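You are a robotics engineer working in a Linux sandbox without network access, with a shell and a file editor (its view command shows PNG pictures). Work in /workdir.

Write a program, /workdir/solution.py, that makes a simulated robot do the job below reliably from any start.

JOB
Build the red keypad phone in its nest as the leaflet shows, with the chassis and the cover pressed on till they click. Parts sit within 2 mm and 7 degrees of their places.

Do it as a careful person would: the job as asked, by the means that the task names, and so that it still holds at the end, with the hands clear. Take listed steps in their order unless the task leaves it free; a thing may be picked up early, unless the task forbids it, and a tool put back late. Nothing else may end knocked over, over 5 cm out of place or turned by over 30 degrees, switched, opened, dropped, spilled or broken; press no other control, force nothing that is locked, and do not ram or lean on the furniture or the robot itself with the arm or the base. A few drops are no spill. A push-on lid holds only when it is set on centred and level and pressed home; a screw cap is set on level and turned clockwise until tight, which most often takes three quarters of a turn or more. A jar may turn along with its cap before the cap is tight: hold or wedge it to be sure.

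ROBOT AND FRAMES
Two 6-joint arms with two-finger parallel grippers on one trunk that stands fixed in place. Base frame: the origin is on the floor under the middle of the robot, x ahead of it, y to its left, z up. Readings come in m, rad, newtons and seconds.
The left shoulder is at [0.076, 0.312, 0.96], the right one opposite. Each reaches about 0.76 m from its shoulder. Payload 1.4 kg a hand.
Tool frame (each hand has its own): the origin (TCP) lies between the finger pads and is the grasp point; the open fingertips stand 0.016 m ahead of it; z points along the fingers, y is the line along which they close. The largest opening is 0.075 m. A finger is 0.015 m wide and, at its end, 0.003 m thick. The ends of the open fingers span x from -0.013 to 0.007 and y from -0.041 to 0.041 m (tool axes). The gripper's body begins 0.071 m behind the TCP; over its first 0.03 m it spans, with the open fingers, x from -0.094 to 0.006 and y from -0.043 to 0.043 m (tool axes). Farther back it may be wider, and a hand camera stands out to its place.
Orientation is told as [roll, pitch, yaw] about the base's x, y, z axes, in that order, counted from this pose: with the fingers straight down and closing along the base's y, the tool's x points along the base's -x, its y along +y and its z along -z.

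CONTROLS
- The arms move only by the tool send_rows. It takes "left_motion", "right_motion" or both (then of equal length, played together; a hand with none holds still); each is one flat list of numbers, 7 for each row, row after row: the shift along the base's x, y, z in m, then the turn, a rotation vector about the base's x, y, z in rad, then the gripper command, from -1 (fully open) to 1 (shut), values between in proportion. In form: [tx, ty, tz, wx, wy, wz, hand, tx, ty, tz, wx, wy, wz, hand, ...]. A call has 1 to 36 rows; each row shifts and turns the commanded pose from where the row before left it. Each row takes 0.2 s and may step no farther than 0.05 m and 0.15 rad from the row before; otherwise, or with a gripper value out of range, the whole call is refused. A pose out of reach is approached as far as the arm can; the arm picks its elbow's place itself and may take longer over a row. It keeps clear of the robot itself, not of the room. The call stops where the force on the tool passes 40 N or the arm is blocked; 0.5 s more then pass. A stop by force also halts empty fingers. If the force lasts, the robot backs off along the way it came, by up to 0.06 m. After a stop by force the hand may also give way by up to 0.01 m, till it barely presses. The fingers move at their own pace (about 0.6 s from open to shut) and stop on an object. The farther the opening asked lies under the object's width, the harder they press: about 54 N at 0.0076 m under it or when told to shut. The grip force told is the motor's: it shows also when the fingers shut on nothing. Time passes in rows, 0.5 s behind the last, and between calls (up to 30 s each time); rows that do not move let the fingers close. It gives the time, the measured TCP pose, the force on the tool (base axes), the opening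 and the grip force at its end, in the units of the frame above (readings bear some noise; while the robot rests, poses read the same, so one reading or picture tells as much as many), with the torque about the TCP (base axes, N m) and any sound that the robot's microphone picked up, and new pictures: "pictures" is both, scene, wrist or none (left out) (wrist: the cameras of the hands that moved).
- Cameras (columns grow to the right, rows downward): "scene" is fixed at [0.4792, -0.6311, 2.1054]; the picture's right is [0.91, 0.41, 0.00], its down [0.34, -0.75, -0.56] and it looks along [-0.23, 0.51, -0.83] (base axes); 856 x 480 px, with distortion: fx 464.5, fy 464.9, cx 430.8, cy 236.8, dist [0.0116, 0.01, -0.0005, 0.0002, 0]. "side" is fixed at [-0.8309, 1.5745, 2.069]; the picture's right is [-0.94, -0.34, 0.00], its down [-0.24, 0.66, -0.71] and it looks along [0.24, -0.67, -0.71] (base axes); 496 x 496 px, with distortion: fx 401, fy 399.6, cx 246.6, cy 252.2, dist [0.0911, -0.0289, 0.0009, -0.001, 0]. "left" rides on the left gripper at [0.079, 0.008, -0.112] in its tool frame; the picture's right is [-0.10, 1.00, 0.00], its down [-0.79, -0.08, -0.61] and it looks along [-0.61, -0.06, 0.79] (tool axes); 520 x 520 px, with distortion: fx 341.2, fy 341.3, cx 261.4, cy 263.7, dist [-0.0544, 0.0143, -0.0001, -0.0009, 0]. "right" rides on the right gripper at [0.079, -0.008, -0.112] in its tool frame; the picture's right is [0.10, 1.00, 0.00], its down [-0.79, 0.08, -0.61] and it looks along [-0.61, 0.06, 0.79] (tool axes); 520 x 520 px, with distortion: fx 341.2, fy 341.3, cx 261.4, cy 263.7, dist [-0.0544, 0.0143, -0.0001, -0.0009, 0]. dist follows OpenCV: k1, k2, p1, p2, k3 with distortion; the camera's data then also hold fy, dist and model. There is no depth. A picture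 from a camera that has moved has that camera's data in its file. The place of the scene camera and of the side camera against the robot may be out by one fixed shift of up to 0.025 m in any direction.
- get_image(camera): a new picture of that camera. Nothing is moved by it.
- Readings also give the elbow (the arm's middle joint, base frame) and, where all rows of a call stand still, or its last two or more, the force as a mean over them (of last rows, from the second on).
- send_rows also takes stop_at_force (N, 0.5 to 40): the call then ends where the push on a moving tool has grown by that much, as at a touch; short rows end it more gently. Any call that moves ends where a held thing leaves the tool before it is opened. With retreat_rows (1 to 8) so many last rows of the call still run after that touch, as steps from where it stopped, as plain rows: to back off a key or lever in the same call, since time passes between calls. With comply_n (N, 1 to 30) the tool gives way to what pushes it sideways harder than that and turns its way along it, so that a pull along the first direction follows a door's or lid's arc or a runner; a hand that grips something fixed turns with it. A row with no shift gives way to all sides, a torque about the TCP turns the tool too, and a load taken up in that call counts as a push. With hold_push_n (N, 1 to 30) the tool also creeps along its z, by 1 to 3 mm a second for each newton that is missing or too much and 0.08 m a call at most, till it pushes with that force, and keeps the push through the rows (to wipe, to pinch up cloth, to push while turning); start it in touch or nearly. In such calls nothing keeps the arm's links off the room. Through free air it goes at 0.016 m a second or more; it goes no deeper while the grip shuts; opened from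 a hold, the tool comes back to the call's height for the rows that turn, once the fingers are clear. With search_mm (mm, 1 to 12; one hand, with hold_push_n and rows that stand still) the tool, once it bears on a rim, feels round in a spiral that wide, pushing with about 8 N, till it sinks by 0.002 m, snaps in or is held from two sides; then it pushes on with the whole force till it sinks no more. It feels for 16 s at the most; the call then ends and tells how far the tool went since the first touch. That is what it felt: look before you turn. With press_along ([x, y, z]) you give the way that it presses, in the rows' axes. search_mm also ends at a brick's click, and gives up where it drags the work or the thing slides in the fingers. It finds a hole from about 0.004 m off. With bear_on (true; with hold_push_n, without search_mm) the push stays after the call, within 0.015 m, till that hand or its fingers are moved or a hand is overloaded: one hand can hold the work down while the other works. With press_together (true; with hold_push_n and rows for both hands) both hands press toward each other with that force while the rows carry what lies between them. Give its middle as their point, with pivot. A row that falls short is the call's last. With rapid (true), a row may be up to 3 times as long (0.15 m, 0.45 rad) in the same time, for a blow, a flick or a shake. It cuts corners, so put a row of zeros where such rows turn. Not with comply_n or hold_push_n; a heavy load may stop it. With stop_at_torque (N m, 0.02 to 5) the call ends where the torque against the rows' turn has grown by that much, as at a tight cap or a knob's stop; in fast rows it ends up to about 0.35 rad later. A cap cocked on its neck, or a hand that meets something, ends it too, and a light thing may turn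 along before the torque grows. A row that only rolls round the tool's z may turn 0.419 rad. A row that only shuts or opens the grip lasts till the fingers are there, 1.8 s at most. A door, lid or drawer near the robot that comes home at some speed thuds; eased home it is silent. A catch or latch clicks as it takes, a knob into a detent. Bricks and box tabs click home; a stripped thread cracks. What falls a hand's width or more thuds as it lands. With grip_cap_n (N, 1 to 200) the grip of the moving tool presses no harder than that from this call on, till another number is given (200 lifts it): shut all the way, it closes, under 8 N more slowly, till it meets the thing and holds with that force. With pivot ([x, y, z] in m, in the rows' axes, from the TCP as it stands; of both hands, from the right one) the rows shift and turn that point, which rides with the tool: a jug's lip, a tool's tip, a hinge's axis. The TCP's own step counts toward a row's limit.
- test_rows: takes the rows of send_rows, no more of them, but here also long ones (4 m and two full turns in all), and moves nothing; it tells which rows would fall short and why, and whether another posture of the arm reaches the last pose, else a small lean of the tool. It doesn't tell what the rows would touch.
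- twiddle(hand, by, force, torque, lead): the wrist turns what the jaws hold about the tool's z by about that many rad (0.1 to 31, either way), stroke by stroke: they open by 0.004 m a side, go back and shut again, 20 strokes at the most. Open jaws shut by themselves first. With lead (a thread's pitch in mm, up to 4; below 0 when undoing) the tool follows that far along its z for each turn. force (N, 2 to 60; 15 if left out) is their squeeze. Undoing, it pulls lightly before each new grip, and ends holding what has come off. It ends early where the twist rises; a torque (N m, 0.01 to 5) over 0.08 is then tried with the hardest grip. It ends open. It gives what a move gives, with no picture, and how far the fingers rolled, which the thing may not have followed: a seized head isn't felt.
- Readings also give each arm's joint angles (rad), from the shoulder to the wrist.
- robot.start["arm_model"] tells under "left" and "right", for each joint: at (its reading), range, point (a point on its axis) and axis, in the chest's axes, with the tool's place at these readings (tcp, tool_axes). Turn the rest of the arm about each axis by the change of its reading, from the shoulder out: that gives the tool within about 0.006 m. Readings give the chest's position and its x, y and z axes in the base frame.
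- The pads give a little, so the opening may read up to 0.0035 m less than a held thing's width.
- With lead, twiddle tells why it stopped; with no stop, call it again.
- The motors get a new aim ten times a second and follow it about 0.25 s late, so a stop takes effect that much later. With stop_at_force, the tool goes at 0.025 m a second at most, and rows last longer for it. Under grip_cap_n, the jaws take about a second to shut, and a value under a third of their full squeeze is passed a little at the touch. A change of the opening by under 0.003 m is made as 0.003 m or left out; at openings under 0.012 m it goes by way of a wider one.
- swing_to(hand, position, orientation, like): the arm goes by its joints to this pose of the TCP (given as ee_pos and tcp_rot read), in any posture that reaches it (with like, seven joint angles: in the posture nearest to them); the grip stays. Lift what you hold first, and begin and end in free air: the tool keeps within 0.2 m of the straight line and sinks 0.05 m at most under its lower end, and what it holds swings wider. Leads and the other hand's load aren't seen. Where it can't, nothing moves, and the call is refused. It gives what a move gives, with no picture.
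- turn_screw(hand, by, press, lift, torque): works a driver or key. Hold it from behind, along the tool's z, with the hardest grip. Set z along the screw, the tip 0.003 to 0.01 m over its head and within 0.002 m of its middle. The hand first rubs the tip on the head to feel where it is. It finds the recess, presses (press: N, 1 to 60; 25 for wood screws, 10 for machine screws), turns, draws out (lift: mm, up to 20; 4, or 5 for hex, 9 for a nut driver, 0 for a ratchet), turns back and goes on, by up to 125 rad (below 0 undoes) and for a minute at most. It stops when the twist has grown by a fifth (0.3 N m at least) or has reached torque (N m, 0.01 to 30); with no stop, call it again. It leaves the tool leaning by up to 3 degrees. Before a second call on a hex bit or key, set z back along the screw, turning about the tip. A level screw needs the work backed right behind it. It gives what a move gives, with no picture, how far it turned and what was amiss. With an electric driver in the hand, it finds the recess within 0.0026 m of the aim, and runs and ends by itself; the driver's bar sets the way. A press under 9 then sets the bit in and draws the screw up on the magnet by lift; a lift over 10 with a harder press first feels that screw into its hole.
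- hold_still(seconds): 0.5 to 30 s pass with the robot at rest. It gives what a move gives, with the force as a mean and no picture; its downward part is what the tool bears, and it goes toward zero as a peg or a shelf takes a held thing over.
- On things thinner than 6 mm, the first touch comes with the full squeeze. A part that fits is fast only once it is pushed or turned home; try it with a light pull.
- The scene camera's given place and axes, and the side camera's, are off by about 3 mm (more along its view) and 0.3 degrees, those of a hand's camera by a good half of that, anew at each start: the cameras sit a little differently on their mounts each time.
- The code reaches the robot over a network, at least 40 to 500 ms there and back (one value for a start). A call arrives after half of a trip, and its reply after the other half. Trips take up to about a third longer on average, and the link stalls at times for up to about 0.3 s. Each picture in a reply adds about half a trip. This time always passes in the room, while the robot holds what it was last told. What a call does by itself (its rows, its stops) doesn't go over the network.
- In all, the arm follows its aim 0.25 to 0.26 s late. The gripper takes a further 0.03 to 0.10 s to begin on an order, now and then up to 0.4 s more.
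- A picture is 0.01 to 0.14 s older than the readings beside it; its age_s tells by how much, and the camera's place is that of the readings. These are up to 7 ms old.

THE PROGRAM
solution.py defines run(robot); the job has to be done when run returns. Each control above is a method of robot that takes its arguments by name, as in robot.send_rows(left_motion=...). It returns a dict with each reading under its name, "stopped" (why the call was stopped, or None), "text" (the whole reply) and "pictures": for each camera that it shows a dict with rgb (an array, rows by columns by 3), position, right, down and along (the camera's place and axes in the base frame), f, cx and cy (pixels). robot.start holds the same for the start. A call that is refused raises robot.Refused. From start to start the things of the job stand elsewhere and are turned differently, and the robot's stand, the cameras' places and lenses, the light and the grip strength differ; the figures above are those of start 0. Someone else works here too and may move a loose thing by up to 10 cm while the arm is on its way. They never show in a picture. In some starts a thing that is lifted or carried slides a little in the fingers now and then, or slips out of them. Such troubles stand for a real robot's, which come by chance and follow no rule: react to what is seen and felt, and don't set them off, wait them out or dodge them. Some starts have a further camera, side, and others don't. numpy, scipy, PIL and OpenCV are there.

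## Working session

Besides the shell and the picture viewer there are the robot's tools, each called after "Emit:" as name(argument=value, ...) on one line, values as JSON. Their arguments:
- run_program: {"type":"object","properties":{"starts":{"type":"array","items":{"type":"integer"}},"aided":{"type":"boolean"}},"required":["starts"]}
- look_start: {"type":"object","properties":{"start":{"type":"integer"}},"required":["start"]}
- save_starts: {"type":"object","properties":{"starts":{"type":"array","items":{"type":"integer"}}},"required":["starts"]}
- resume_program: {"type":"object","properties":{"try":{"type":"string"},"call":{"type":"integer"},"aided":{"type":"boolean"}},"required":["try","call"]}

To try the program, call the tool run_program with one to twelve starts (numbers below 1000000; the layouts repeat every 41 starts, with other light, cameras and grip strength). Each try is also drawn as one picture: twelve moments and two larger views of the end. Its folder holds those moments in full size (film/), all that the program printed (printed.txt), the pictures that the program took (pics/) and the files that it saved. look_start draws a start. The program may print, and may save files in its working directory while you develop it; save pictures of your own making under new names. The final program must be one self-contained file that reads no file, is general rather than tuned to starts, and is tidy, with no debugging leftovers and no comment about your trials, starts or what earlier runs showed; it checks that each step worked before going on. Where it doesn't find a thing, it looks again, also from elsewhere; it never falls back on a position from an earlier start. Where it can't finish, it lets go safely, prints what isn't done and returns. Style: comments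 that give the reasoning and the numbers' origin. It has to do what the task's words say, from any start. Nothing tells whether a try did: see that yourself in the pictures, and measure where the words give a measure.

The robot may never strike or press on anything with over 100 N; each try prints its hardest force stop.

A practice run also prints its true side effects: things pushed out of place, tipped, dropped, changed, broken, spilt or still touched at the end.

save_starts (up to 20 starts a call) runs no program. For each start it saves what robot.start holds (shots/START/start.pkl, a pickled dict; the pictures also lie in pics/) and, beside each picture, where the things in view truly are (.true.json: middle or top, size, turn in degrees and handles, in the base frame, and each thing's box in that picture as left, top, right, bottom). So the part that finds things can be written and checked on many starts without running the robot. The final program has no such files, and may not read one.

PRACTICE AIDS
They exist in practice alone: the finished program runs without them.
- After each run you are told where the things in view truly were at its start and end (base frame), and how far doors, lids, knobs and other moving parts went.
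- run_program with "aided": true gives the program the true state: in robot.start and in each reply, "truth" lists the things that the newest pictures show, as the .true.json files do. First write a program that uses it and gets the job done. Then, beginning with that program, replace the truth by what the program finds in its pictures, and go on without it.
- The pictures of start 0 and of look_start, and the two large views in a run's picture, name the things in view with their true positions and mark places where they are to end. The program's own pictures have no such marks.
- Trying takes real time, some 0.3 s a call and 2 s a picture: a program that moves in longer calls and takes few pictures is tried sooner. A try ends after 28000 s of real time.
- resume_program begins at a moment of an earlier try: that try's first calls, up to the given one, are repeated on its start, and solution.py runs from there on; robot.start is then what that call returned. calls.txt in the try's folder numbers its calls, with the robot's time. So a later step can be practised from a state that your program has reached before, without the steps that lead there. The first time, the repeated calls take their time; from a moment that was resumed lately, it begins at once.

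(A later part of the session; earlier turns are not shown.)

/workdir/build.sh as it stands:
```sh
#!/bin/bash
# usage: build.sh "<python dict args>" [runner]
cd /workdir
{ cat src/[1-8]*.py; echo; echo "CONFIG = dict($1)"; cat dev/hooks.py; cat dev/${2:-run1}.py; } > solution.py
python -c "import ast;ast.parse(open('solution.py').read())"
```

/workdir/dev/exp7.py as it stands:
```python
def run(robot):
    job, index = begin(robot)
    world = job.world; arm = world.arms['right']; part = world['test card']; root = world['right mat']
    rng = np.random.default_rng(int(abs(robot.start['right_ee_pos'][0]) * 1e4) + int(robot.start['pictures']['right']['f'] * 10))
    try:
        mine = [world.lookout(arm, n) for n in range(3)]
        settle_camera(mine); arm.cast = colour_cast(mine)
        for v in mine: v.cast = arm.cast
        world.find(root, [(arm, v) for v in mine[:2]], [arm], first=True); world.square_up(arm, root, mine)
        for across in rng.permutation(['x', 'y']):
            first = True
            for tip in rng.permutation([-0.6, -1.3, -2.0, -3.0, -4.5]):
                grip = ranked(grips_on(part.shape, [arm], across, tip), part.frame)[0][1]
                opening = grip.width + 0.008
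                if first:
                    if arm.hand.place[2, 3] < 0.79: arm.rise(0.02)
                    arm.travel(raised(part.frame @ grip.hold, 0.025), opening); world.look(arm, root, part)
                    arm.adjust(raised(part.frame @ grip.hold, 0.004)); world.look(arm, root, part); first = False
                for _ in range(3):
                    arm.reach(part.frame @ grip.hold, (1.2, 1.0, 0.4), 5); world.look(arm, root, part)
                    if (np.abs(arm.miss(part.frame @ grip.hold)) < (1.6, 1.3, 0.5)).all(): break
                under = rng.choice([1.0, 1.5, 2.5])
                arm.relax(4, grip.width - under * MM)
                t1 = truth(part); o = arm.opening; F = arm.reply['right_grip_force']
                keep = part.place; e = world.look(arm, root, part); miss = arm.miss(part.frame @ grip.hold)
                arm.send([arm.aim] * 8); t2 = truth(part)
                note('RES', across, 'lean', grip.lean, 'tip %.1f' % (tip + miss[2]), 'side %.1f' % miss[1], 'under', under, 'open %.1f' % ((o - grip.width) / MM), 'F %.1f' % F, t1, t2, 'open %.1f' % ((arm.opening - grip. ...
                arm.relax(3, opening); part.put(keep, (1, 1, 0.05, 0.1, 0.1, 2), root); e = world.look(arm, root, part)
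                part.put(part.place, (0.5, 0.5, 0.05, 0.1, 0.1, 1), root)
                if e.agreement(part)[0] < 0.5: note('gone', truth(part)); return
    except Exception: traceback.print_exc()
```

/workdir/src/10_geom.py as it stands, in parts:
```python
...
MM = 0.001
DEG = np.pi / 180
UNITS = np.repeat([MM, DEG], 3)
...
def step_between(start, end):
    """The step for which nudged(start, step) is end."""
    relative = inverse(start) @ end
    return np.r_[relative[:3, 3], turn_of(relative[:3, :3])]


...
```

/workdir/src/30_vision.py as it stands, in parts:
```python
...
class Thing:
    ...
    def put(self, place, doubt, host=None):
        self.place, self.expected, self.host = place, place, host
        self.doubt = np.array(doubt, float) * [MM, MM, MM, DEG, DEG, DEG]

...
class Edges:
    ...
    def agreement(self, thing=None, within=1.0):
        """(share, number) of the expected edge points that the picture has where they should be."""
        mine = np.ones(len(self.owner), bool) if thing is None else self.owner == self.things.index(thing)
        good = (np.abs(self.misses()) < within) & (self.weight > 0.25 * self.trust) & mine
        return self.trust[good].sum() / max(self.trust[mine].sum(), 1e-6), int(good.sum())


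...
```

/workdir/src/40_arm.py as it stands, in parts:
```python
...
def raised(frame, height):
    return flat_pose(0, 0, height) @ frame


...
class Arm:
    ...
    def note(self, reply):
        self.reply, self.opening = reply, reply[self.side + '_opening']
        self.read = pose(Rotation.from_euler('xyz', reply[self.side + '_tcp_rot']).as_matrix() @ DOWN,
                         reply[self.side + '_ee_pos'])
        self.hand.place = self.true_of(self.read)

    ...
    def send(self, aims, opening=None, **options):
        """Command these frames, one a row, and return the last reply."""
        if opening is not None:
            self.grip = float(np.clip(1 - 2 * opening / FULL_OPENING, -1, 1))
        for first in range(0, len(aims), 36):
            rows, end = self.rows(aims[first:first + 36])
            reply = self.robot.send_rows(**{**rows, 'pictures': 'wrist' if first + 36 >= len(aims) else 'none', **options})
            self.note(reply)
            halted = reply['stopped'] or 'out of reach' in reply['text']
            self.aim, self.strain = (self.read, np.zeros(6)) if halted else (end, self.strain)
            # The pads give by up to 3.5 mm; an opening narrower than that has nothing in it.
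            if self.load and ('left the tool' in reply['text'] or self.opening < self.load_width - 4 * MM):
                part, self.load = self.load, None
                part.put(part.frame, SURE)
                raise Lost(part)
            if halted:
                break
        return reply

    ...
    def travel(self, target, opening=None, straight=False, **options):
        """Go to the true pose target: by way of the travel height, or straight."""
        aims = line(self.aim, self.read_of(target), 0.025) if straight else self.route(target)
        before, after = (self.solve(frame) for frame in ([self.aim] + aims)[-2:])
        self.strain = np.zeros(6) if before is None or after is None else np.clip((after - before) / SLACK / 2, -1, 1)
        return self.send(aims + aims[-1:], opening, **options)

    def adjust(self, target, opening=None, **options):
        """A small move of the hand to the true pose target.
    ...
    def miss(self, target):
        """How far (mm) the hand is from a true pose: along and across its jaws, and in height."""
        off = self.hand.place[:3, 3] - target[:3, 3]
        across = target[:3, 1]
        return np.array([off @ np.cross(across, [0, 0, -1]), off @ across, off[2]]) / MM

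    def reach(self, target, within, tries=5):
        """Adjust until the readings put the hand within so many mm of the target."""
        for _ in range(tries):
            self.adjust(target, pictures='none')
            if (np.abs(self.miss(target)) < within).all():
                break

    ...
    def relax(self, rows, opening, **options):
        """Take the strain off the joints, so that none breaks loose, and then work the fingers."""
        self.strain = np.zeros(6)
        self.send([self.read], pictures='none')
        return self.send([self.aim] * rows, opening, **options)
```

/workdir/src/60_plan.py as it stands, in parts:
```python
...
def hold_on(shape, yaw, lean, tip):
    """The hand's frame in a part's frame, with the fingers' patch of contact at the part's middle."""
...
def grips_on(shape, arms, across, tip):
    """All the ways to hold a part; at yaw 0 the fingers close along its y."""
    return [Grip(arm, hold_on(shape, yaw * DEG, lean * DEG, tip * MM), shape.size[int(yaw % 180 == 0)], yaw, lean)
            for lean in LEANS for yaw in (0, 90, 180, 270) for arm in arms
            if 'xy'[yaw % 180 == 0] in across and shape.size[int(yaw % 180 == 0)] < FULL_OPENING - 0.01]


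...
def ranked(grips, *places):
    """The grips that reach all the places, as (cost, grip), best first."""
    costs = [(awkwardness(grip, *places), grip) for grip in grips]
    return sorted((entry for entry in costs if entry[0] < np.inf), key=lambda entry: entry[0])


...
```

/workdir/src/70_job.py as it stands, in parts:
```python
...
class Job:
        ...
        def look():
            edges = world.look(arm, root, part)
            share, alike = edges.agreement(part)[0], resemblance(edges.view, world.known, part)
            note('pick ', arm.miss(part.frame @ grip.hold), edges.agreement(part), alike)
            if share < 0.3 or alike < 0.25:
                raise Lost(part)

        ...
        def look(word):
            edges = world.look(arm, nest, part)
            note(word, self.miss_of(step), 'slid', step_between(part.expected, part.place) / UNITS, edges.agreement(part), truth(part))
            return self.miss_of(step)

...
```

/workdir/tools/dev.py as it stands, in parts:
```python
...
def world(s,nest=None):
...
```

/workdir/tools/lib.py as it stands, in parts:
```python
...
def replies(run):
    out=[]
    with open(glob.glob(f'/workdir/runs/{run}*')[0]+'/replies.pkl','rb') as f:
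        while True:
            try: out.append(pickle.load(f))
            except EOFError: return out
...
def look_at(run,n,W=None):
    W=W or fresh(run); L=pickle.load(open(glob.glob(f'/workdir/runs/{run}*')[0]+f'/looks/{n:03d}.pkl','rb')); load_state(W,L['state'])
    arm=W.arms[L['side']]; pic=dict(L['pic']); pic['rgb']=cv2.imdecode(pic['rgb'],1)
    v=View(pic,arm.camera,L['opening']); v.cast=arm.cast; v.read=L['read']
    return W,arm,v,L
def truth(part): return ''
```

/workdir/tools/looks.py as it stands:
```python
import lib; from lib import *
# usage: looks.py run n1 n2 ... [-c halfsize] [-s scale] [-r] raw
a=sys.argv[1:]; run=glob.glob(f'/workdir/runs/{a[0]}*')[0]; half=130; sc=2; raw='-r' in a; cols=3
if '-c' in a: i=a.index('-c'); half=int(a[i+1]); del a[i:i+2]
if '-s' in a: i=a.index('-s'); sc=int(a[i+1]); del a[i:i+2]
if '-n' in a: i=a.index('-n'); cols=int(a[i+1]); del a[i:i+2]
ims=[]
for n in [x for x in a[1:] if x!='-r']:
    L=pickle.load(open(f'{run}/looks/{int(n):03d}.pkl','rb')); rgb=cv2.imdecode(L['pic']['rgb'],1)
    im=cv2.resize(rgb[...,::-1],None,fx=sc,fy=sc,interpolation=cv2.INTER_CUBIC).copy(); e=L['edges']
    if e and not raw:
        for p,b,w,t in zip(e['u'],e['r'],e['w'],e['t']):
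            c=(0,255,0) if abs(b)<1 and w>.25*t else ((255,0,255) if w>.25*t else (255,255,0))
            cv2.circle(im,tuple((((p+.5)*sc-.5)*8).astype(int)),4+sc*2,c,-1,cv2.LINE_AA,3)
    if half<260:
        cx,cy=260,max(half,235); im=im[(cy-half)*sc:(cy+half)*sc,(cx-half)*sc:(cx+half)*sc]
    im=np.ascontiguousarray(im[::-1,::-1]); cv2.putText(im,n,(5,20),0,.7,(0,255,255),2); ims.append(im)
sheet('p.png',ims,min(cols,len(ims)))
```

```bash
cd /workdir && for s in 45 4 5; do echo $s; grep -E 'RES|gone' runs/028_start$s/log.txt | cut -c1-200; done
```

```text
45
[14|7|29] RES y lean 0 tip -0.4 side 1.0 under 1.00 open -1.0 F 56.1 T[447 -281 10 y-87 t2] T[448 -281 10 y-87 t2] open -1.0
[27|11|42] RES y lean 0 tip -2.5 side 0.1 under 2.50 open -0.8 F 15.9 T[447 -281 10 y-86 t6] T[447 -281 10 y-86 t6] open -0.8
[48|16|70] RES y lean 0 tip -3.2 side -0.3 under 1.50 open -0.3 F 9.9 T[446 -282 10 y-85 t2] T[446 -282 10 y-85 t2] open -0.3
[59|19|83] RES y lean 0 tip -4.2 side -0.5 under 1.50 open -0.4 F 7.0 T[446 -282 10 y-85 t5] T[446 -282 10 y-85 t5] open -0.4
[72|23|97] RES y lean 0 tip -1.5 side -0.4 under 1.00 open -0.4 F 6.5 T[447 -282 10 y-85 t2] T[447 -282 10 y-85 t2] open -0.4
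[88|29|120] RES x lean 0 tip -3.3 side 1.0 under 2.50 open -0.9 F 9.8 T[447 -282 10 y-86 t8] T[447 -282 10 y-86 t8] open -0.9
[98|32|132] RES x lean 0 tip -1.5 side 0.1 under 2.50 open -1.2 F 14.2 T[447 -281 10 y-86 t5] T[447 -281 10 y-86 t5] open -1.2
[107|36|142] RES x lean 0 tip -2.8 side -0.0 under 1.50 open -1.5 F 59.1 T[447 -281 10 y-86 t0] T[447 -281 10 y-86 t0] open -1.5
[118|39|155] RES x lean 0 tip -2.0 side 1.0 under 1.00 open -1.5 F 0.4 T[447 -280 10 y-87 t27] T[447 -280 10 y-86 t27] open -1.5
[129|42|168] RES x lean 0 tip -2.4 side -0.2 under 2.50 open -1.2 F 16.4 T[447 -280 10 y-87 t6] T[447 -280 10 y-87 t6] open -1.2
4
[14|8|27] RES x lean 0 tip -1.0 side -0.9 under 1.00 open -0.8 F 2.7 T[447 -282 10 y-88 t12] T[447 -281 10 y-88 t12] open -0.8
[37|13|50] RES x lean 0 tip -3.4 side 0.3 under 1.50 open -1.7 F 0.0 T[446 -279 10 y-88 t64] T[446 -278 10 y-87 t71] open -1.9
[39|14|52] gone T[446 -275 10 y-87 t54]
5
[19|8|42] RES y lean 0 tip -0.4 side -0.7 under 1.50 open -0.6 F 7.2 T[483 -274 10 y-90 t7] T[483 -274 10 y-90 t7] open -0.6
[42|13|73] RES y lean 0 tip -4.0 side -0.1 under 1.00 open -1.3 F 55.9 T[483 -274 10 y-89 t8] T[483 -274 10 y-89 t8] open -1.3
[49|16|84] RES y lean 0 tip -3.8 side -0.1 under 2.50 open -0.9 F 9.6 T[482 -274 10 y-89 t11] T[482 -274 10 y-89 t11] open -0.9
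[70|21|112] RES y lean 0 tip -0.3 side 0.1 under 1.00 open -1.3 F 56.9 T[482 -274 10 y-89 t4] T[482 -274 10 y-89 t4] open -1.3
[77|24|124] RES y lean 0 tip -1.5 side 0.1 under 1.00 open -0.2 F 5.3 T[483 -274 10 y-89 t3] T[483 -274 10 y-89 t3] open -0.2
[89|29|150] RES x lean 0 tip -1.0 side 0.2 under 1.50 open -0.8 F 5.3 T[483 -274 10 y-88 t7] T[483 -274 10 y-88 t7] open -0.8
[96|32|162] RES x lean 0 tip -4.7 side 0.1 under 1.50 open -0.8 F 6.2 T[483 -274 10 y-88 t6] T[483 -274 10 y-88 t6] open -0.8
[109|36|181] RES x lean 0 tip -0.3 side 0.1 under 1.00 open -0.4 F 0.7 T[482 -273 9 y-88 t12] T[482 -271 10 y-88 t0] open -1.1
[120|39|199] RES x lean 0 tip -1.9 side -0.3 under 1.50 open -0.8 F 7.4 T[482 -272 10 y-89 t3] T[482 -272 10 y-89 t3] open -0.8
[128|42|212] RES x lean 0 tip -4.2 side -0.0 under 2.50 open -0.8 F 10.2 T[482 -272 11 y-88 t9] T[482 -272 11 y-88 t9] open -0.8
```

```bash
cd /workdir && python tools/looks.py 028_start45 8 12 17 20 24 30 33 37 40 43 -c 60 -s 3 -n 5 -r; cp view/p.png view/p1.png; python tools/looks.py 028_start5 9 14 17 22 25 30 33 37 40 43 -c 60 -s 3 -n 5 -r; python -c "
import cv2,numpy as np
cv2.imwrite('view/p.png',np.vstack([cv2.imread('view/p1.png'),cv2.imread('view/p.png')]))"; grep -E 'RES' runs/028_start45/log.txt | cut -c1-30
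```

```text
[14|7|29] RES y lean 0 tip -0.
[27|11|42] RES y lean 0 tip -2
[48|16|70] RES y lean 0 tip -3
[59|19|83] RES y lean 0 tip -4
[72|23|97] RES y lean 0 tip -1
[88|29|120] RES x lean 0 tip -
[98|32|132] RES x lean 0 tip -
[107|36|142] RES x lean 0 tip 
[118|39|155] RES x lean 0 tip 
[129|42|168] RES x lean 0 tip 
```

View /workdir/view/p.png

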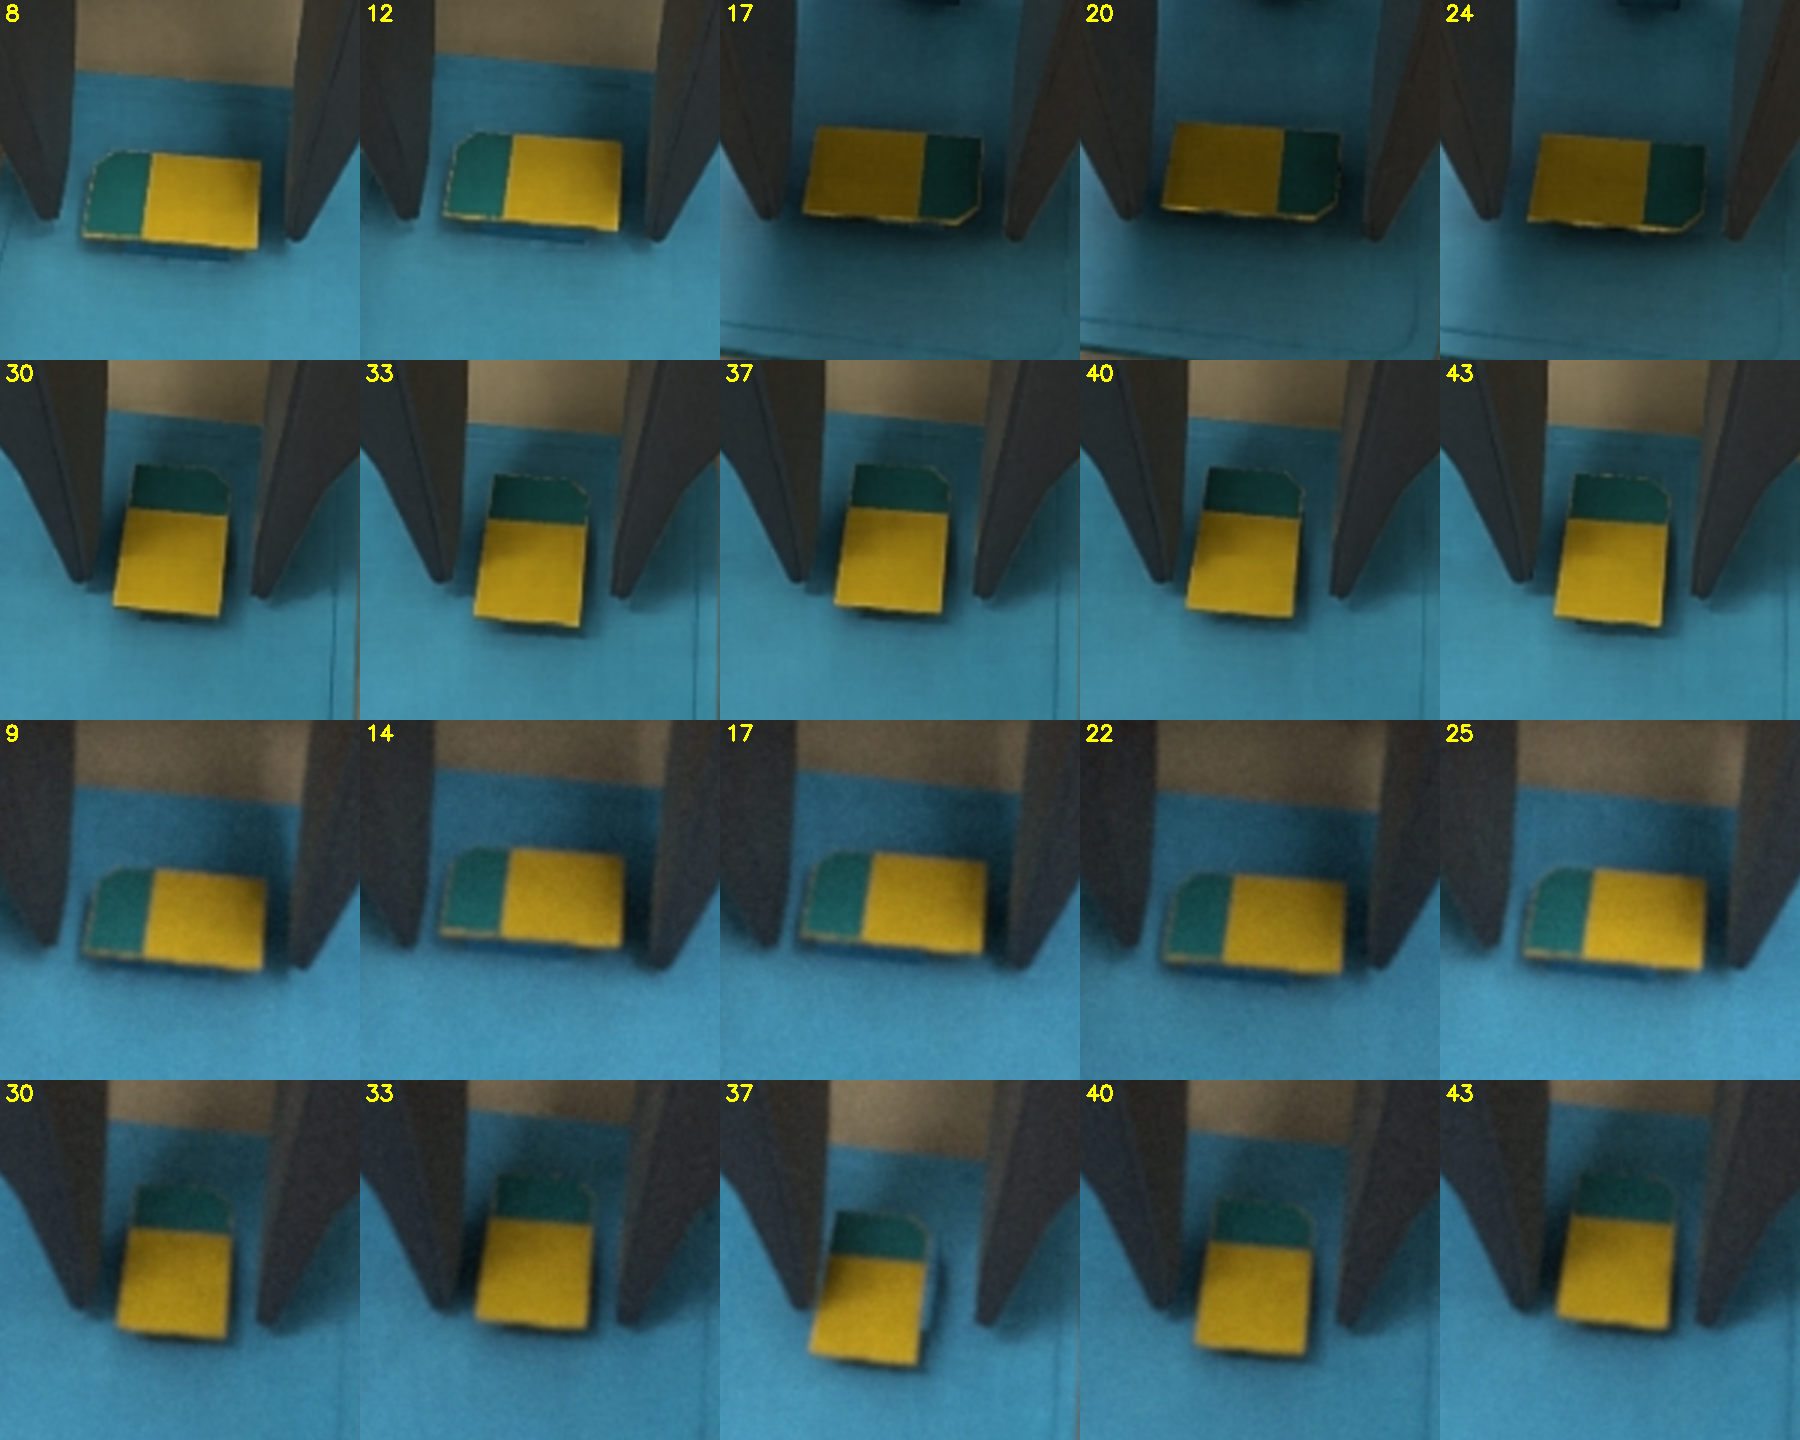

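```bash
cd /workdir && python tools/looks.py 028_start45 7 11 16 19 23 29 32 36 39 42 -c 50 -s 3 -n 5 -r; cp view/p.png view/p1.png; python tools/looks.py 028_start5 8 13 16 21 24 29 32 36 39 42 -c 50 -s 3 -n 5 -r; python -c "
import cv2,numpy as np
cv2.imwrite('view/p.png',np.vstack([cv2.imread('view/p1.png'),cv2.imread('view/p.png')]))"
```

```text
(no output)
```

View /workdir/view/p.png

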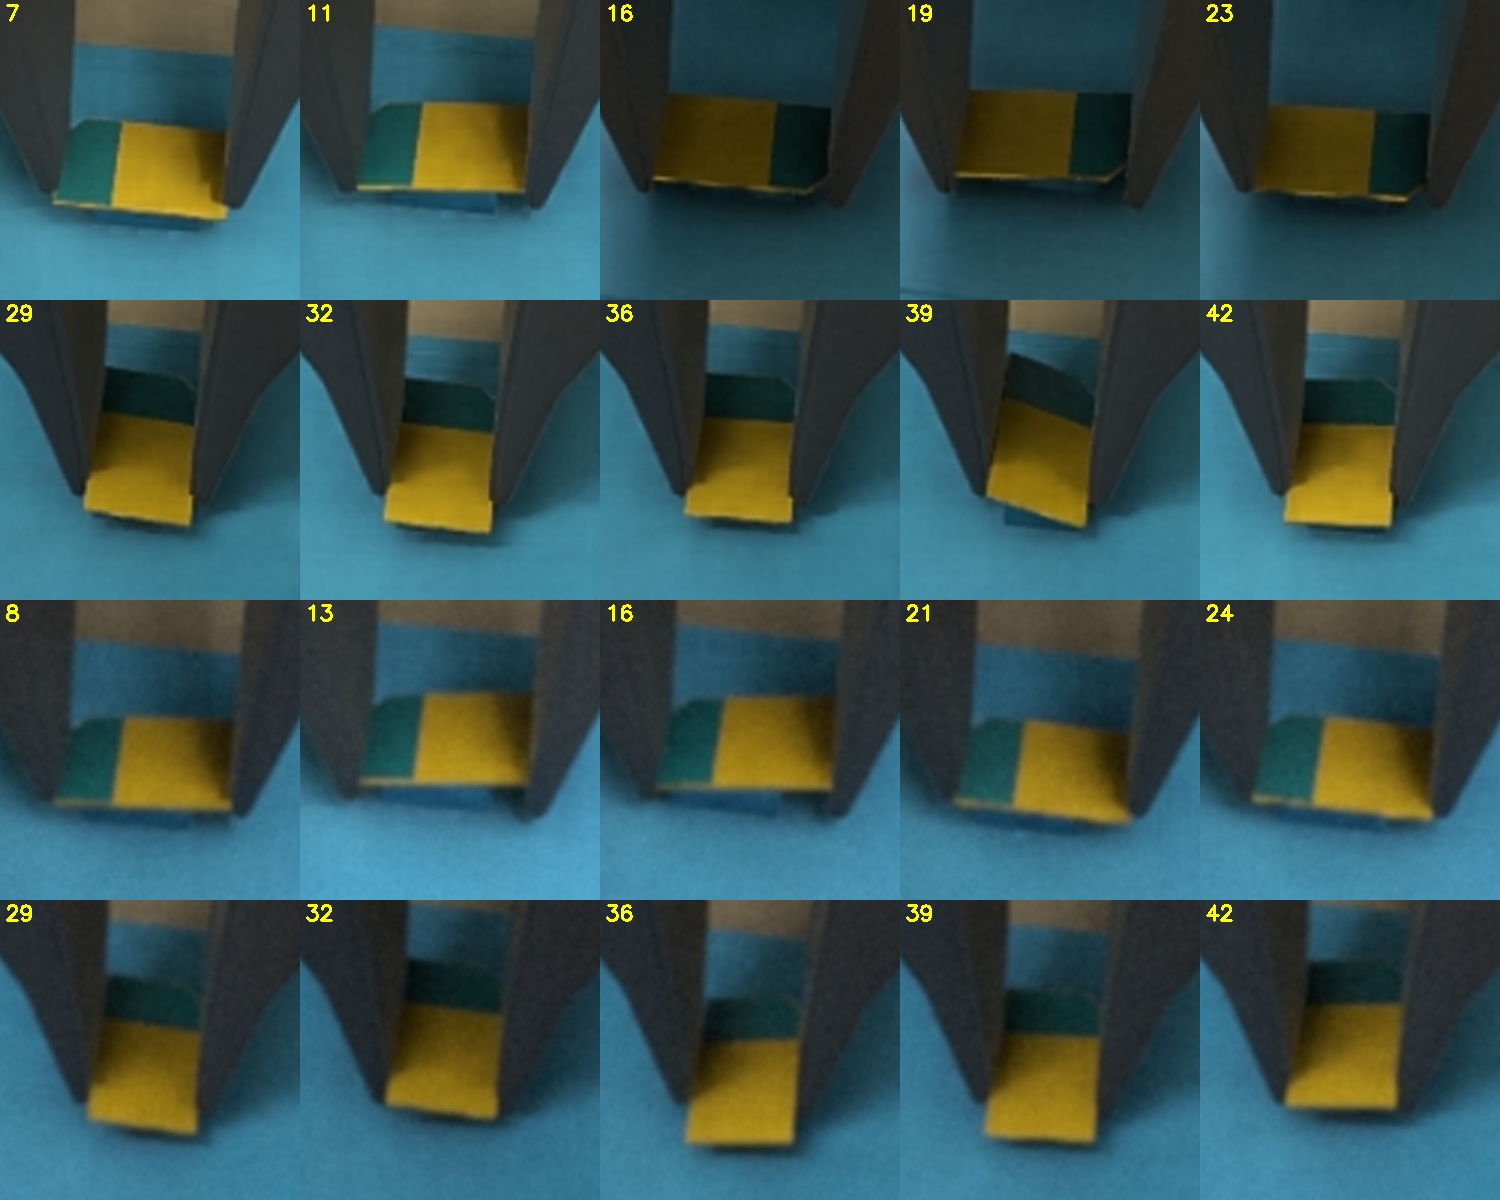

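```bash
cd /workdir && python - <<'EOF'
s=open('dev/exp7.py').read()
a=s.index("        for across in rng"); b=s.index("    except Exception")
s=s[:a]+'''        first = True
        best = ranked(grips_on(part.shape, [arm], 'y', -1.2), part.frame)[0][1]
        for n in range(18):
            tip = rng.uniform(-2.2, -0.6); method = 'ABC'[n % 3]
            grip = best._replace(hold=hold_on(part.shape, best.yaw * DEG, best.lean * DEG, tip * MM))
            opening = grip.width + 0.008
            if first:
                arm.travel(raised(part.frame @ grip.hold, 0.025), opening); world.look(arm, root, part)
                arm.adjust(raised(part.frame @ grip.hold, 0.004)); world.look(arm, root, part); first = False
            for _ in range(3):
                arm.reach(part.frame @ grip.hold, (1.2, 1.0, 0.5), 4); world.look(arm, root, part)
                if (np.abs(arm.miss(part.frame @ grip.hold)) < (1.6, 1.3, 0.6)).all(): break
            if method == 'A': arm.relax(5, grip.width - 2.5 * MM, grip_cap_n=10)
            if method == 'B': arm.relax(6, 0, grip_cap_n=5)
            if method == 'C': arm.relax(6, 0, grip_cap_n=15)
            t1 = truth(part); o = arm.opening; F = arm.reply['right_grip_force']
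            keep = part.place
            part.put(keep, (0.3, 1.5, 1, 8, 1, 1), root)
            e = world.look(arm, root, part); miss = arm.miss(root.frame @ keep @ grip.hold)
            note('RES', method, 'lean', grip.lean, 'tip %.1f' % (tip + miss[2]), 'side %.1f' % miss[1], 'open %.1f' % ((o - grip.width) / MM), 'F %.1f' % F, t1, step_between(keep, part.place) / UNITS, e.agreement(part))
            arm.relax(3, opening); part.put(keep, (1, 1, 0.05, 0.1, 0.1, 2), root); e = world.look(arm, root, part)
            part.put(part.place, (0.5, 0.5, 0.05, 0.1, 0.1, 1), root)
            if e.agreement(part)[0] < 0.5: note('gone', truth(part)); return
'''+s[b:]
open('dev/exp8.py','w').write(s)
EOF
./build.sh "" exp8
```

```text
(no output)
```

Emit:
run_program(starts=[45,5,3], aided=true)

```text
start 45: the program ran to its end; ended at 186 s after 156 calls; force stops 0; side effects: none; picture: runs/029_start45/film.png
truly, at the start (base frame, m): face shell middle [0.263, 0.246, 0.755], turned -92.0 degrees; earpiece middle [0.494, 0.28, 0.752], turned -92.0 degrees; display middle [0.428, 0.283, 0.752], turned -92.0 degrees; keypad middle [0.425, 0.199, 0.752], turned -92.0 degrees; microphone middle [0.491, 0.196, 0.752], turned -92.0 degrees; main board middle [0.349, 0.243, 0.751], turned -92.0 degrees; camera middle [0.441, -0.149, 0.753], turned -88.0 degrees; torch lamp middle [0.443, -0.193, 0.753], turned -88.0 degrees; loudspeaker middle [0.378, -0.276, 0.753], turned -88.0 degrees; vibration motor middle [0.445, -0.237, 0.753], turned -88.0 degrees; small battery middle [0.373, -0.162, 0.753], turned -88.0 degrees; aerial middle [0.376, -0.224, 0.753], turned -88.0 degrees; test card middle [0.446, -0.281, 0.75], turned -88.0 degrees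; chassis middle [0.239, 0.016, 0.746], turned 28.0 degrees; battery cover middle [0.516, 0.047, 0.744], turned -91.0 degrees; blue parts mat middle [0.324, -0.22, 0.745], turned -88.0 degrees
truly, at the end (base frame, m): face shell middle [0.263, 0.246, 0.755], turned -92.0 degrees; earpiece middle [0.494, 0.28, 0.752], turned -92.0 degrees; display middle [0.428, 0.283, 0.752], turned -92.0 degrees; keypad middle [0.425, 0.199, 0.752], turned -92.0 degrees; microphone middle [0.491, 0.196, 0.752], turned -92.0 degrees; main board middle [0.349, 0.243, 0.751], turned -92.0 degrees; camera middle [0.441, -0.149, 0.753], turned -88.0 degrees; torch lamp middle [0.443, -0.193, 0.753], turned -88.0 degrees; loudspeaker middle [0.378, -0.276, 0.753], turned -88.0 degrees; vibration motor middle [0.445, -0.237, 0.753], turned -88.0 degrees; small battery middle [0.373, -0.162, 0.753], turned -88.0 degrees; aerial middle [0.376, -0.224, 0.753], turned -88.0 degrees; test card middle [0.45, -0.282, 0.75], turned -86.0 degrees; chassis middle [0.239, 0.016, 0.746], turned 28.0 degrees; battery cover middle [0.516, 0.047, 0.744], turned -91.0 degrees; blue parts mat middle [0.324, -0.22, 0.745], turned -88.0 degrees

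start 5: the program ran to its end; ended at 277 s after 171 calls; force stops 0; side effects: none; picture: runs/029_start5/film.png
truly, at the start (base frame, m): face shell middle [0.245, 0.265, 0.755], turned -110.0 degrees; earpiece middle [0.475, 0.224, 0.752], turned -110.0 degrees; display middle [0.413, 0.247, 0.752], turned -110.0 degrees; keypad middle [0.384, 0.168, 0.752], turned -110.0 degrees; microphone middle [0.446, 0.145, 0.752], turned -110.0 degrees; main board middle [0.325, 0.235, 0.751], turned -110.0 degrees; camera middle [0.484, -0.142, 0.753], turned -90.0 degrees; torch lamp middle [0.484, -0.186, 0.753], turned -90.0 degrees; loudspeaker middle [0.416, -0.266, 0.753], turned -90.0 degrees; vibration motor middle [0.484, -0.23, 0.753], turned -90.0 degrees; small battery middle [0.416, -0.152, 0.753], turned -90.0 degrees; aerial middle [0.416, -0.214, 0.753], turned -90.0 degrees; test card middle [0.484, -0.274, 0.75], turned -90.0 degrees; chassis middle [0.254, -0.054, 0.746], turned 22.0 degrees; battery cover middle [0.457, -0.353, 0.744], turned 160.0 degrees; blue parts mat middle [0.346, 0.227, 0.745], turned -110.0 degrees
truly, at the end (base frame, m): face shell middle [0.245, 0.265, 0.755], turned -110.0 degrees; earpiece middle [0.475, 0.224, 0.752], turned -110.0 degrees; display middle [0.413, 0.247, 0.752], turned -110.0 degrees; keypad middle [0.384, 0.168, 0.752], turned -110.0 degrees; microphone middle [0.446, 0.145, 0.752], turned -110.0 degrees; main board middle [0.325, 0.235, 0.751], turned -110.0 degrees; camera middle [0.485, -0.142, 0.753], turned -90.0 degrees; torch lamp middle [0.485, -0.186, 0.753], turned -90.0 degrees; loudspeaker middle [0.417, -0.266, 0.753], turned -90.0 degrees; vibration motor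 middle [0.485, -0.23, 0.753], turned -90.0 degrees; small battery middle [0.417, -0.152, 0.753], turned -90.0 degrees; aerial middle [0.417, -0.214, 0.753], turned -90.0 degrees; test card middle [0.479, -0.278, 0.75], turned -86.0 degrees; chassis middle [0.254, -0.054, 0.746], turned 22.0 degrees; battery cover middle [0.457, -0.353, 0.744], turned 160.0 degrees; blue parts mat middle [0.365, -0.208, 0.745], turned -90.0 degrees

start 3: the program ran to its end; ended at 161 s after 141 calls; force stops 0; side effects: none; picture: runs/029_start3/film.png
truly, at the start (base frame, m): face shell middle [0.239, 0.249, 0.755], turned -84.0 degrees; earpiece middle [0.463, 0.316, 0.752], turned -84.0 degrees; display middle [0.398, 0.309, 0.752], turned -84.0 degrees; keypad middle [0.407, 0.225, 0.752], turned -84.0 degrees; main board middle [0.325, 0.258, 0.751], turned -84.0 degrees; camera middle [0.473, -0.168, 0.753], turned -104.0 degrees; torch lamp middle [0.463, -0.211, 0.753], turned -104.0 degrees; loudspeaker middle [0.378, -0.272, 0.753], turned -104.0 degrees; vibration motor middle [0.452, -0.253, 0.753], turned -104.0 degrees; small battery middle [0.405, -0.161, 0.753], turned -104.0 degrees; aerial middle [0.39, -0.222, 0.753], turned -104.0 degrees; test card middle [0.442, -0.296, 0.75], turned -104.0 degrees; chassis middle [0.211, -0.25, 0.749], turned -105.0 degrees; battery cover middle [0.238, 0.021, 0.744], turned 158.0 degrees; blue parts mat middle [0.341, -0.203, 0.745], turned -104.0 degrees; blue parts mat middle [0.347, 0.261, 0.745], turned -84.0 degrees
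truly, at the end (base frame, m): face shell middle [0.239, 0.249, 0.755], turned -84.0 degrees; earpiece middle [0.463, 0.316, 0.752], turned -84.0 degrees; display middle [0.398, 0.309, 0.752], turned -84.0 degrees; keypad middle [0.407, 0.225, 0.752], turned -84.0 degrees; main board middle [0.325, 0.258, 0.751], turned -84.0 degrees; camera middle [0.471, -0.167, 0.753], turned -104.0 degrees; torch lamp middle [0.461, -0.21, 0.753], turned -104.0 degrees; loudspeaker middle [0.376, -0.272, 0.753], turned -104.0 degrees; vibration motor middle [0.451, -0.253, 0.753], turned -104.0 degrees; small battery middle [0.403, -0.161, 0.753], turned -104.0 degrees; aerial middle [0.388, -0.221, 0.753], turned -104.0 degrees; test card middle [0.429, -0.293, 0.749], turned -104.0 degrees; chassis middle [0.21, -0.249, 0.749], turned -105.0 degrees; battery cover middle [0.238, 0.021, 0.744], turned 158.0 degrees; blue parts mat middle [0.339, -0.203, 0.745], turned -104.0 degrees; blue parts mat middle [0.347, 0.261, 0.745], turned -84.0 degrees
```

```bash
cd /workdir && for d in runs/029*; do echo $d; grep -E 'RES|gone' $d/log.txt | sed -E 's/ +/ /g; s/^\[[0-9]+\|([0-9]+)\|[0-9]+\] RES/\1/; s/T\[[0-9]+ -[0-9]+ [0-9]+ y-?[0-9]+/[/' | sort -k2,2 -s; done
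```

```text
runs/029_start3
7 A lean 0 tip -3.1 side 1.0 open -0.3 F 12.7 [ t4] [ 0.0 -1.3 0.7 -2.5 1.2 0.0] (0.96 93)
19 A lean 0 tip -1.1 side 0.3 open -0.9 F 13.9 [ t5] [-0.0 -0.6 1.1 -3.2 1.1 -0.0] (0.96 93)
30 A lean 0 tip -1.1 side 0.3 open -0.9 F 11.7 [ t9] [-0.1 -0.8 2.2 8.1 1.6 -0.1] (0.99 96)
42 A lean 0 tip -2.9 side 0.6 open -0.3 F 9.5 [ t1] [ 0.1 -0.9 0.4 1.8 1.2 0.2] (0.98 97)
52 A lean 0 tip -1.9 side -0.0 open -0.9 F 14.1 [ t8] [-0.2 -0.4 2.4 7.0 0.8 -0.2] (1.00 97)
11 B lean 0 tip -2.0 side -0.5 open -0.3 F 7.2 [ t0] [ 0.1 0.1 0.0 0.8 0.8 -0.1] (0.96 93)
22 B lean 0 tip -1.0 side -0.0 open -0.3 F 8.2 [ t4] [ 0.0 -0.3 0.8 -2.4 1.1 -0.1] (0.96 93)
33 B lean 0 tip -2.3 side -0.3 open -1.0 F 4.7 [ t16] [ 0.1 -0.1 -0.5 13.9 0.7 0.0] (0.91 80)
46 B lean 0 tip -1.6 side -0.6 open -0.3 F 6.7 [ t6] [-0.3 0.4 3.0 6.7 1.8 0.5] (0.99 97)
55 B lean 0 tip 8.5 side 10.4 open -23.8 F 6.4 [ t84] [ 0.1 -0.6 -0.3 3.2 0.1 0.1] (0.13 14)
14 C lean 0 tip -1.8 side -0.1 open -0.9 F 15.7 [ t2] [ 0.0 -0.2 0.5 -1.0 0.9 0.1] (0.96 93)
27 C lean 0 tip -1.9 side 0.9 open -0.9 F 15.7 [ t3] [ 0.1 -1.3 0.1 5.1 1.1 -0.0] (0.97 97)
38 C lean 0 tip -0.2 side -0.3 open -0.9 F 15.2 [ t6] [-0.1 -0.1 1.6 5.5 1.2 0.0] (0.97 100)
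49 C lean 0 tip -0.9 side -0.3 open -0.7 F 14.5 [ t0] [ 0.1 -0.0 0.1 1.3 1.2 0.1] (0.97 95)
[141|56|161] gone [ t26]
runs/029_start45
8 A lean 0 tip -1.5 side 0.9 open -1.0 F 13.9 [ t8] [ 0.1 0.8 1.2 7.5 -0.5 -0.4] (0.99 97)
19 A lean 0 tip -0.3 side 0.3 open -0.8 F 12.0 [ t2] [-0.0 0.1 0.2 2.6 -0.4 -0.3] (0.98 99)
28 A lean 0 tip -0.7 side -0.1 open -0.4 F 6.8 [ t3] [ 0.0 -0.3 0.7 -3.2 -0.6 -0.2] (0.99 99)
40 A lean 0 tip -3.0 side -0.0 open -0.4 F 12.3 [ t1] [-0.0 -0.2 0.0 -0.9 -0.4 -0.2] (1.00 98)
49 A lean 0 tip -0.8 side 0.9 open -0.8 F 14.1 [ t3] [ 0.3 0.6 1.3 1.3 1.1 -0.4] (0.99 94)
59 A lean 0 tip -1.2 side 0.2 open -0.8 F 14.0 [ t1] [-0.0 -0.1 0.2 -1.3 -0.3 -0.2] (0.97 94)
11 B lean 0 tip -3.1 side -1.7 open -0.4 F 8.6 [ t3] [ 0.0 -1.9 0.5 2.6 -0.3 -0.2] (1.00 97)
22 B lean 0 tip -0.7 side -0.0 open -0.4 F 7.5 [ t2] [ 0.0 -0.2 0.4 -2.4 -0.5 -0.1] (0.97 98)
32 B lean 0 tip -1.9 side 0.0 open -0.4 F 6.4 [ t2] [-0.0 -0.2 0.3 -2.4 -0.4 -0.1] (0.99 99)
43 B lean 0 tip -0.7 side 0.9 open -0.4 F 7.8 [ t1] [-0.0 0.6 0.2 -1.4 -0.5 -0.2] (0.97 97)
53 B lean 0 tip -2.1 side -0.3 open -0.4 F 7.3 [ t4] [ 0.1 -0.5 0.8 -4.1 -0.1 -0.0] (0.98 97)
62 B lean 0 tip -0.6 side 1.1 open -0.8 F 7.3 [ t8] [ 0.1 0.9 1.0 6.8 -0.4 -0.2] (0.97 91)
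16 C lean 0 tip -0.8 side 1.0 open -0.8 F 15.5 [ t2] [ 0.1 0.9 0.7 1.4 -0.4 -0.2] (0.99 95)
25 C lean 0 tip -0.7 side -0.1 open -0.8 F 14.1 [ t0] [-0.0 -0.3 0.2 -1.0 -0.4 -0.0] (0.98 96)
36 C lean 0 tip -1.0 side 0.4 open -0.8 F 15.6 [ t1] [-0.0 0.2 0.2 0.7 -0.5 -0.3] (0.99 97)
46 C lean 0 tip -2.3 side -0.2 open -0.4 F 13.7 [ t4] [ 0.1 -0.4 0.6 -4.4 -0.2 0.1] (1.00 98)
56 C lean 0 tip -0.7 side -0.2 open -0.8 F 15.3 [ t2] [-0.0 -0.4 0.1 -2.1 -0.3 -0.1] (1.00 97)
65 C lean 0 tip -1.9 side 0.8 open -1.7 F 12.5 [ t18] [ 0.2 0.5 1.4 -0.4 0.0 0.0] (0.55 51)
runs/029_start5
7 A lean 0 tip -2.3 side 0.3 open -0.6 F 7.8 [ t2] [-0.0 0.3 0.4 2.4 -0.9 -0.2] (0.98 97)
16 A lean 0 tip -2.0 side -0.0 open -0.6 F 12.7 [ t2] [-0.0 -0.2 0.4 -1.4 -0.9 -0.2] (0.99 98)
25 A lean 0 tip -1.0 side -0.1 open -0.6 F 12.5 [ t3] [ 0.0 -0.3 0.8 -3.6 -0.8 -0.1] (0.99 98)
38 A lean 0 tip -0.5 side -0.1 open -0.6 F 7.5 [ t3] [ 0.0 -0.3 0.8 -3.0 -0.9 -0.1] (0.99 98)
49 A lean 0 tip -2.6 side 0.2 open -0.6 F 7.1 [ t5] [ 0.0 0.1 1.0 4.1 -1.0 -0.3] (1.00 93)
58 A lean 0 tip -0.6 side 0.9 open -0.9 F 14.0 [ t8] [ 0.1 0.9 1.4 7.6 -0.7 -0.4] (0.98 96)
10 B lean 0 tip -2.2 side -0.2 open -0.6 F 7.2 [ t2] [ 0.0 -0.4 0.8 -3.6 -0.9 -0.1] (0.99 98)
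19 B lean 0 tip -2.0 side 0.2 open -0.6 F 7.6 [ t0] [-0.1 0.0 0.2 0.2 -0.8 -0.3] (0.99 98)
30 B lean 0 tip 1.4 side -0.3 open -24.9 F 40.0 [ t0] [ 0.2 1.7 0.8 -1.7 0.1 -0.4] (0.95 76)
42 B lean 0 tip -2.3 side -0.3 open -0.2 F 6.2 [ t5] [ 0.1 -0.4 1.0 -3.8 -0.8 -0.2] (0.99 98)
52 B lean 0 tip -0.8 side 0.5 open -0.6 F 6.5 [ t3] [-0.0 0.4 0.7 2.2 -1.0 -0.1] (0.99 99)
61 B lean 0 tip 3.8 side 1.8 open -13.9 F 3.4 [ t24] [-0.1 -3.1 -0.5 1.7 -0.1 -0.5] (0.53 56)
13 C lean 0 tip -1.1 side 0.4 open -0.6 F 16.5 [ t2] [-0.0 0.3 0.4 2.7 -0.7 -0.3] (0.99 100)
22 C lean 0 tip -0.8 side 0.2 open -0.6 F 16.7 [ t1] [-0.0 0.1 0.4 1.8 -0.7 -0.3] (0.99 98)
35 C lean 0 tip -2.0 side 0.2 open -0.9 F 14.8 [ t4] [-0.0 0.1 0.6 -4.0 -0.9 -0.1] (0.99 97)
46 C lean 0 tip -1.9 side -0.9 open -0.6 F 15.5 [ t1] [-0.0 -1.0 0.5 2.3 -0.8 -0.3] (1.00 100)
55 C lean 0 tip -0.9 side 0.4 open -0.9 F 15.7 [ t4] [ 0.0 0.3 0.9 3.6 -0.8 -0.3] (0.99 95)
66 C lean 0 tip 1.2 side -2.3 open -24.9 F 0.1 [ t0] [-0.1 -0.1 -0.3 0.7 -0.1 -0.0] (0.38 33)
```

```bash
cd /workdir && python tools/looks.py 029_start3 52 53 54 55 56 -c 70 -s 2 -n 5; cp view/p.png view/p1.png; python tools/looks.py 029_start5 27 28 29 30 31 59 60 61 62 63 -c 70 -s 2 -n 5; python -c "
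import cv2,numpy as np
cv2.imwrite('view/p.png',np.vstack([cv2.imread('view/p1.png'),cv2.imread('view/p.png')]))"; cat > tools/u1.py <<'EOF'
import lib; from lib import *
run,a,b=sys.argv[1],int(sys.argv[2]),int(sys.argv[3]); side=sys.argv[4] if len(sys.argv)>4 else 'right'
calls=[pickle.load(open(glob.glob(f'/workdir/runs/{run}*')[0]+f'/looks/{n:03d}.pkl','rb'))['calls'] for n in (a,b)]
np.set_printoptions(precision=1)
for n,name,kw,o in replies(run):
    if calls[0]<=n<=calls[1] and name=='send_rows':
        r=np.array(kw[side+'_motion']).reshape(-1,7)
        print(n,len(r),r[:,:3].sum(0)*1e3,'pos',np.array(o[side+'_ee_pos'])*1e3,'F',np.array(o[side+'_force']),'op %.1f'%(o[side+'_opening']*1e3))
EOF
python tools/u1.py 029_start3 53 55; python tools/u1.py 029_start5 28 30
```

```text
135 3 [0. 0. 0.] pos [ 437.1 -297.6  761.9] F [0.5 0.  0. ] op 32.9
136 1 [0.2 1.2 2.2] pos [ 436.4 -296.9  762.6] F [ 5.3 -0.6 -2.5] op 32.9
138 1 [-0.8 -0.3 -1.5] pos [ 434.8 -296.5  761.7] F [1.7 1.  0.9] op 32.9
139 6 [0. 0. 0.] pos [ 426.5 -295.3  772.2] F [0.3 0.7 6.3] op 1.0
63 1 [-1.5  2.1 -2.4] pos [ 484.  -271.7  764.7] F [ 0.6 -0.1 -0.4] op 33.1
64 1 [-1.5 -2.2  0. ] pos [ 481.6 -273.4  763.4] F [ 3.5  0.5 -0.4] op 33.1
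65 1 [0.9 3.1 0.7] pos [ 481.5 -270.7  763.2] F [ 0.8  0.1 -0.1] op 33.1
66 1 [ 0.9 -4.3  0.6] pos [ 481.7 -272.9  764.3] F [-0.1 -0.3 -0.2] op 33.1
68 1 [-2.2  1.5 -2. ] pos [ 481.9 -271.   764.6] F [ 4.2 -1.5 -0.6] op 33.1
69 6 [0. 0. 0.] pos [ 482.3 -272.3  765.8] F [-0.8  0.3 -0.7] op 0.0
```

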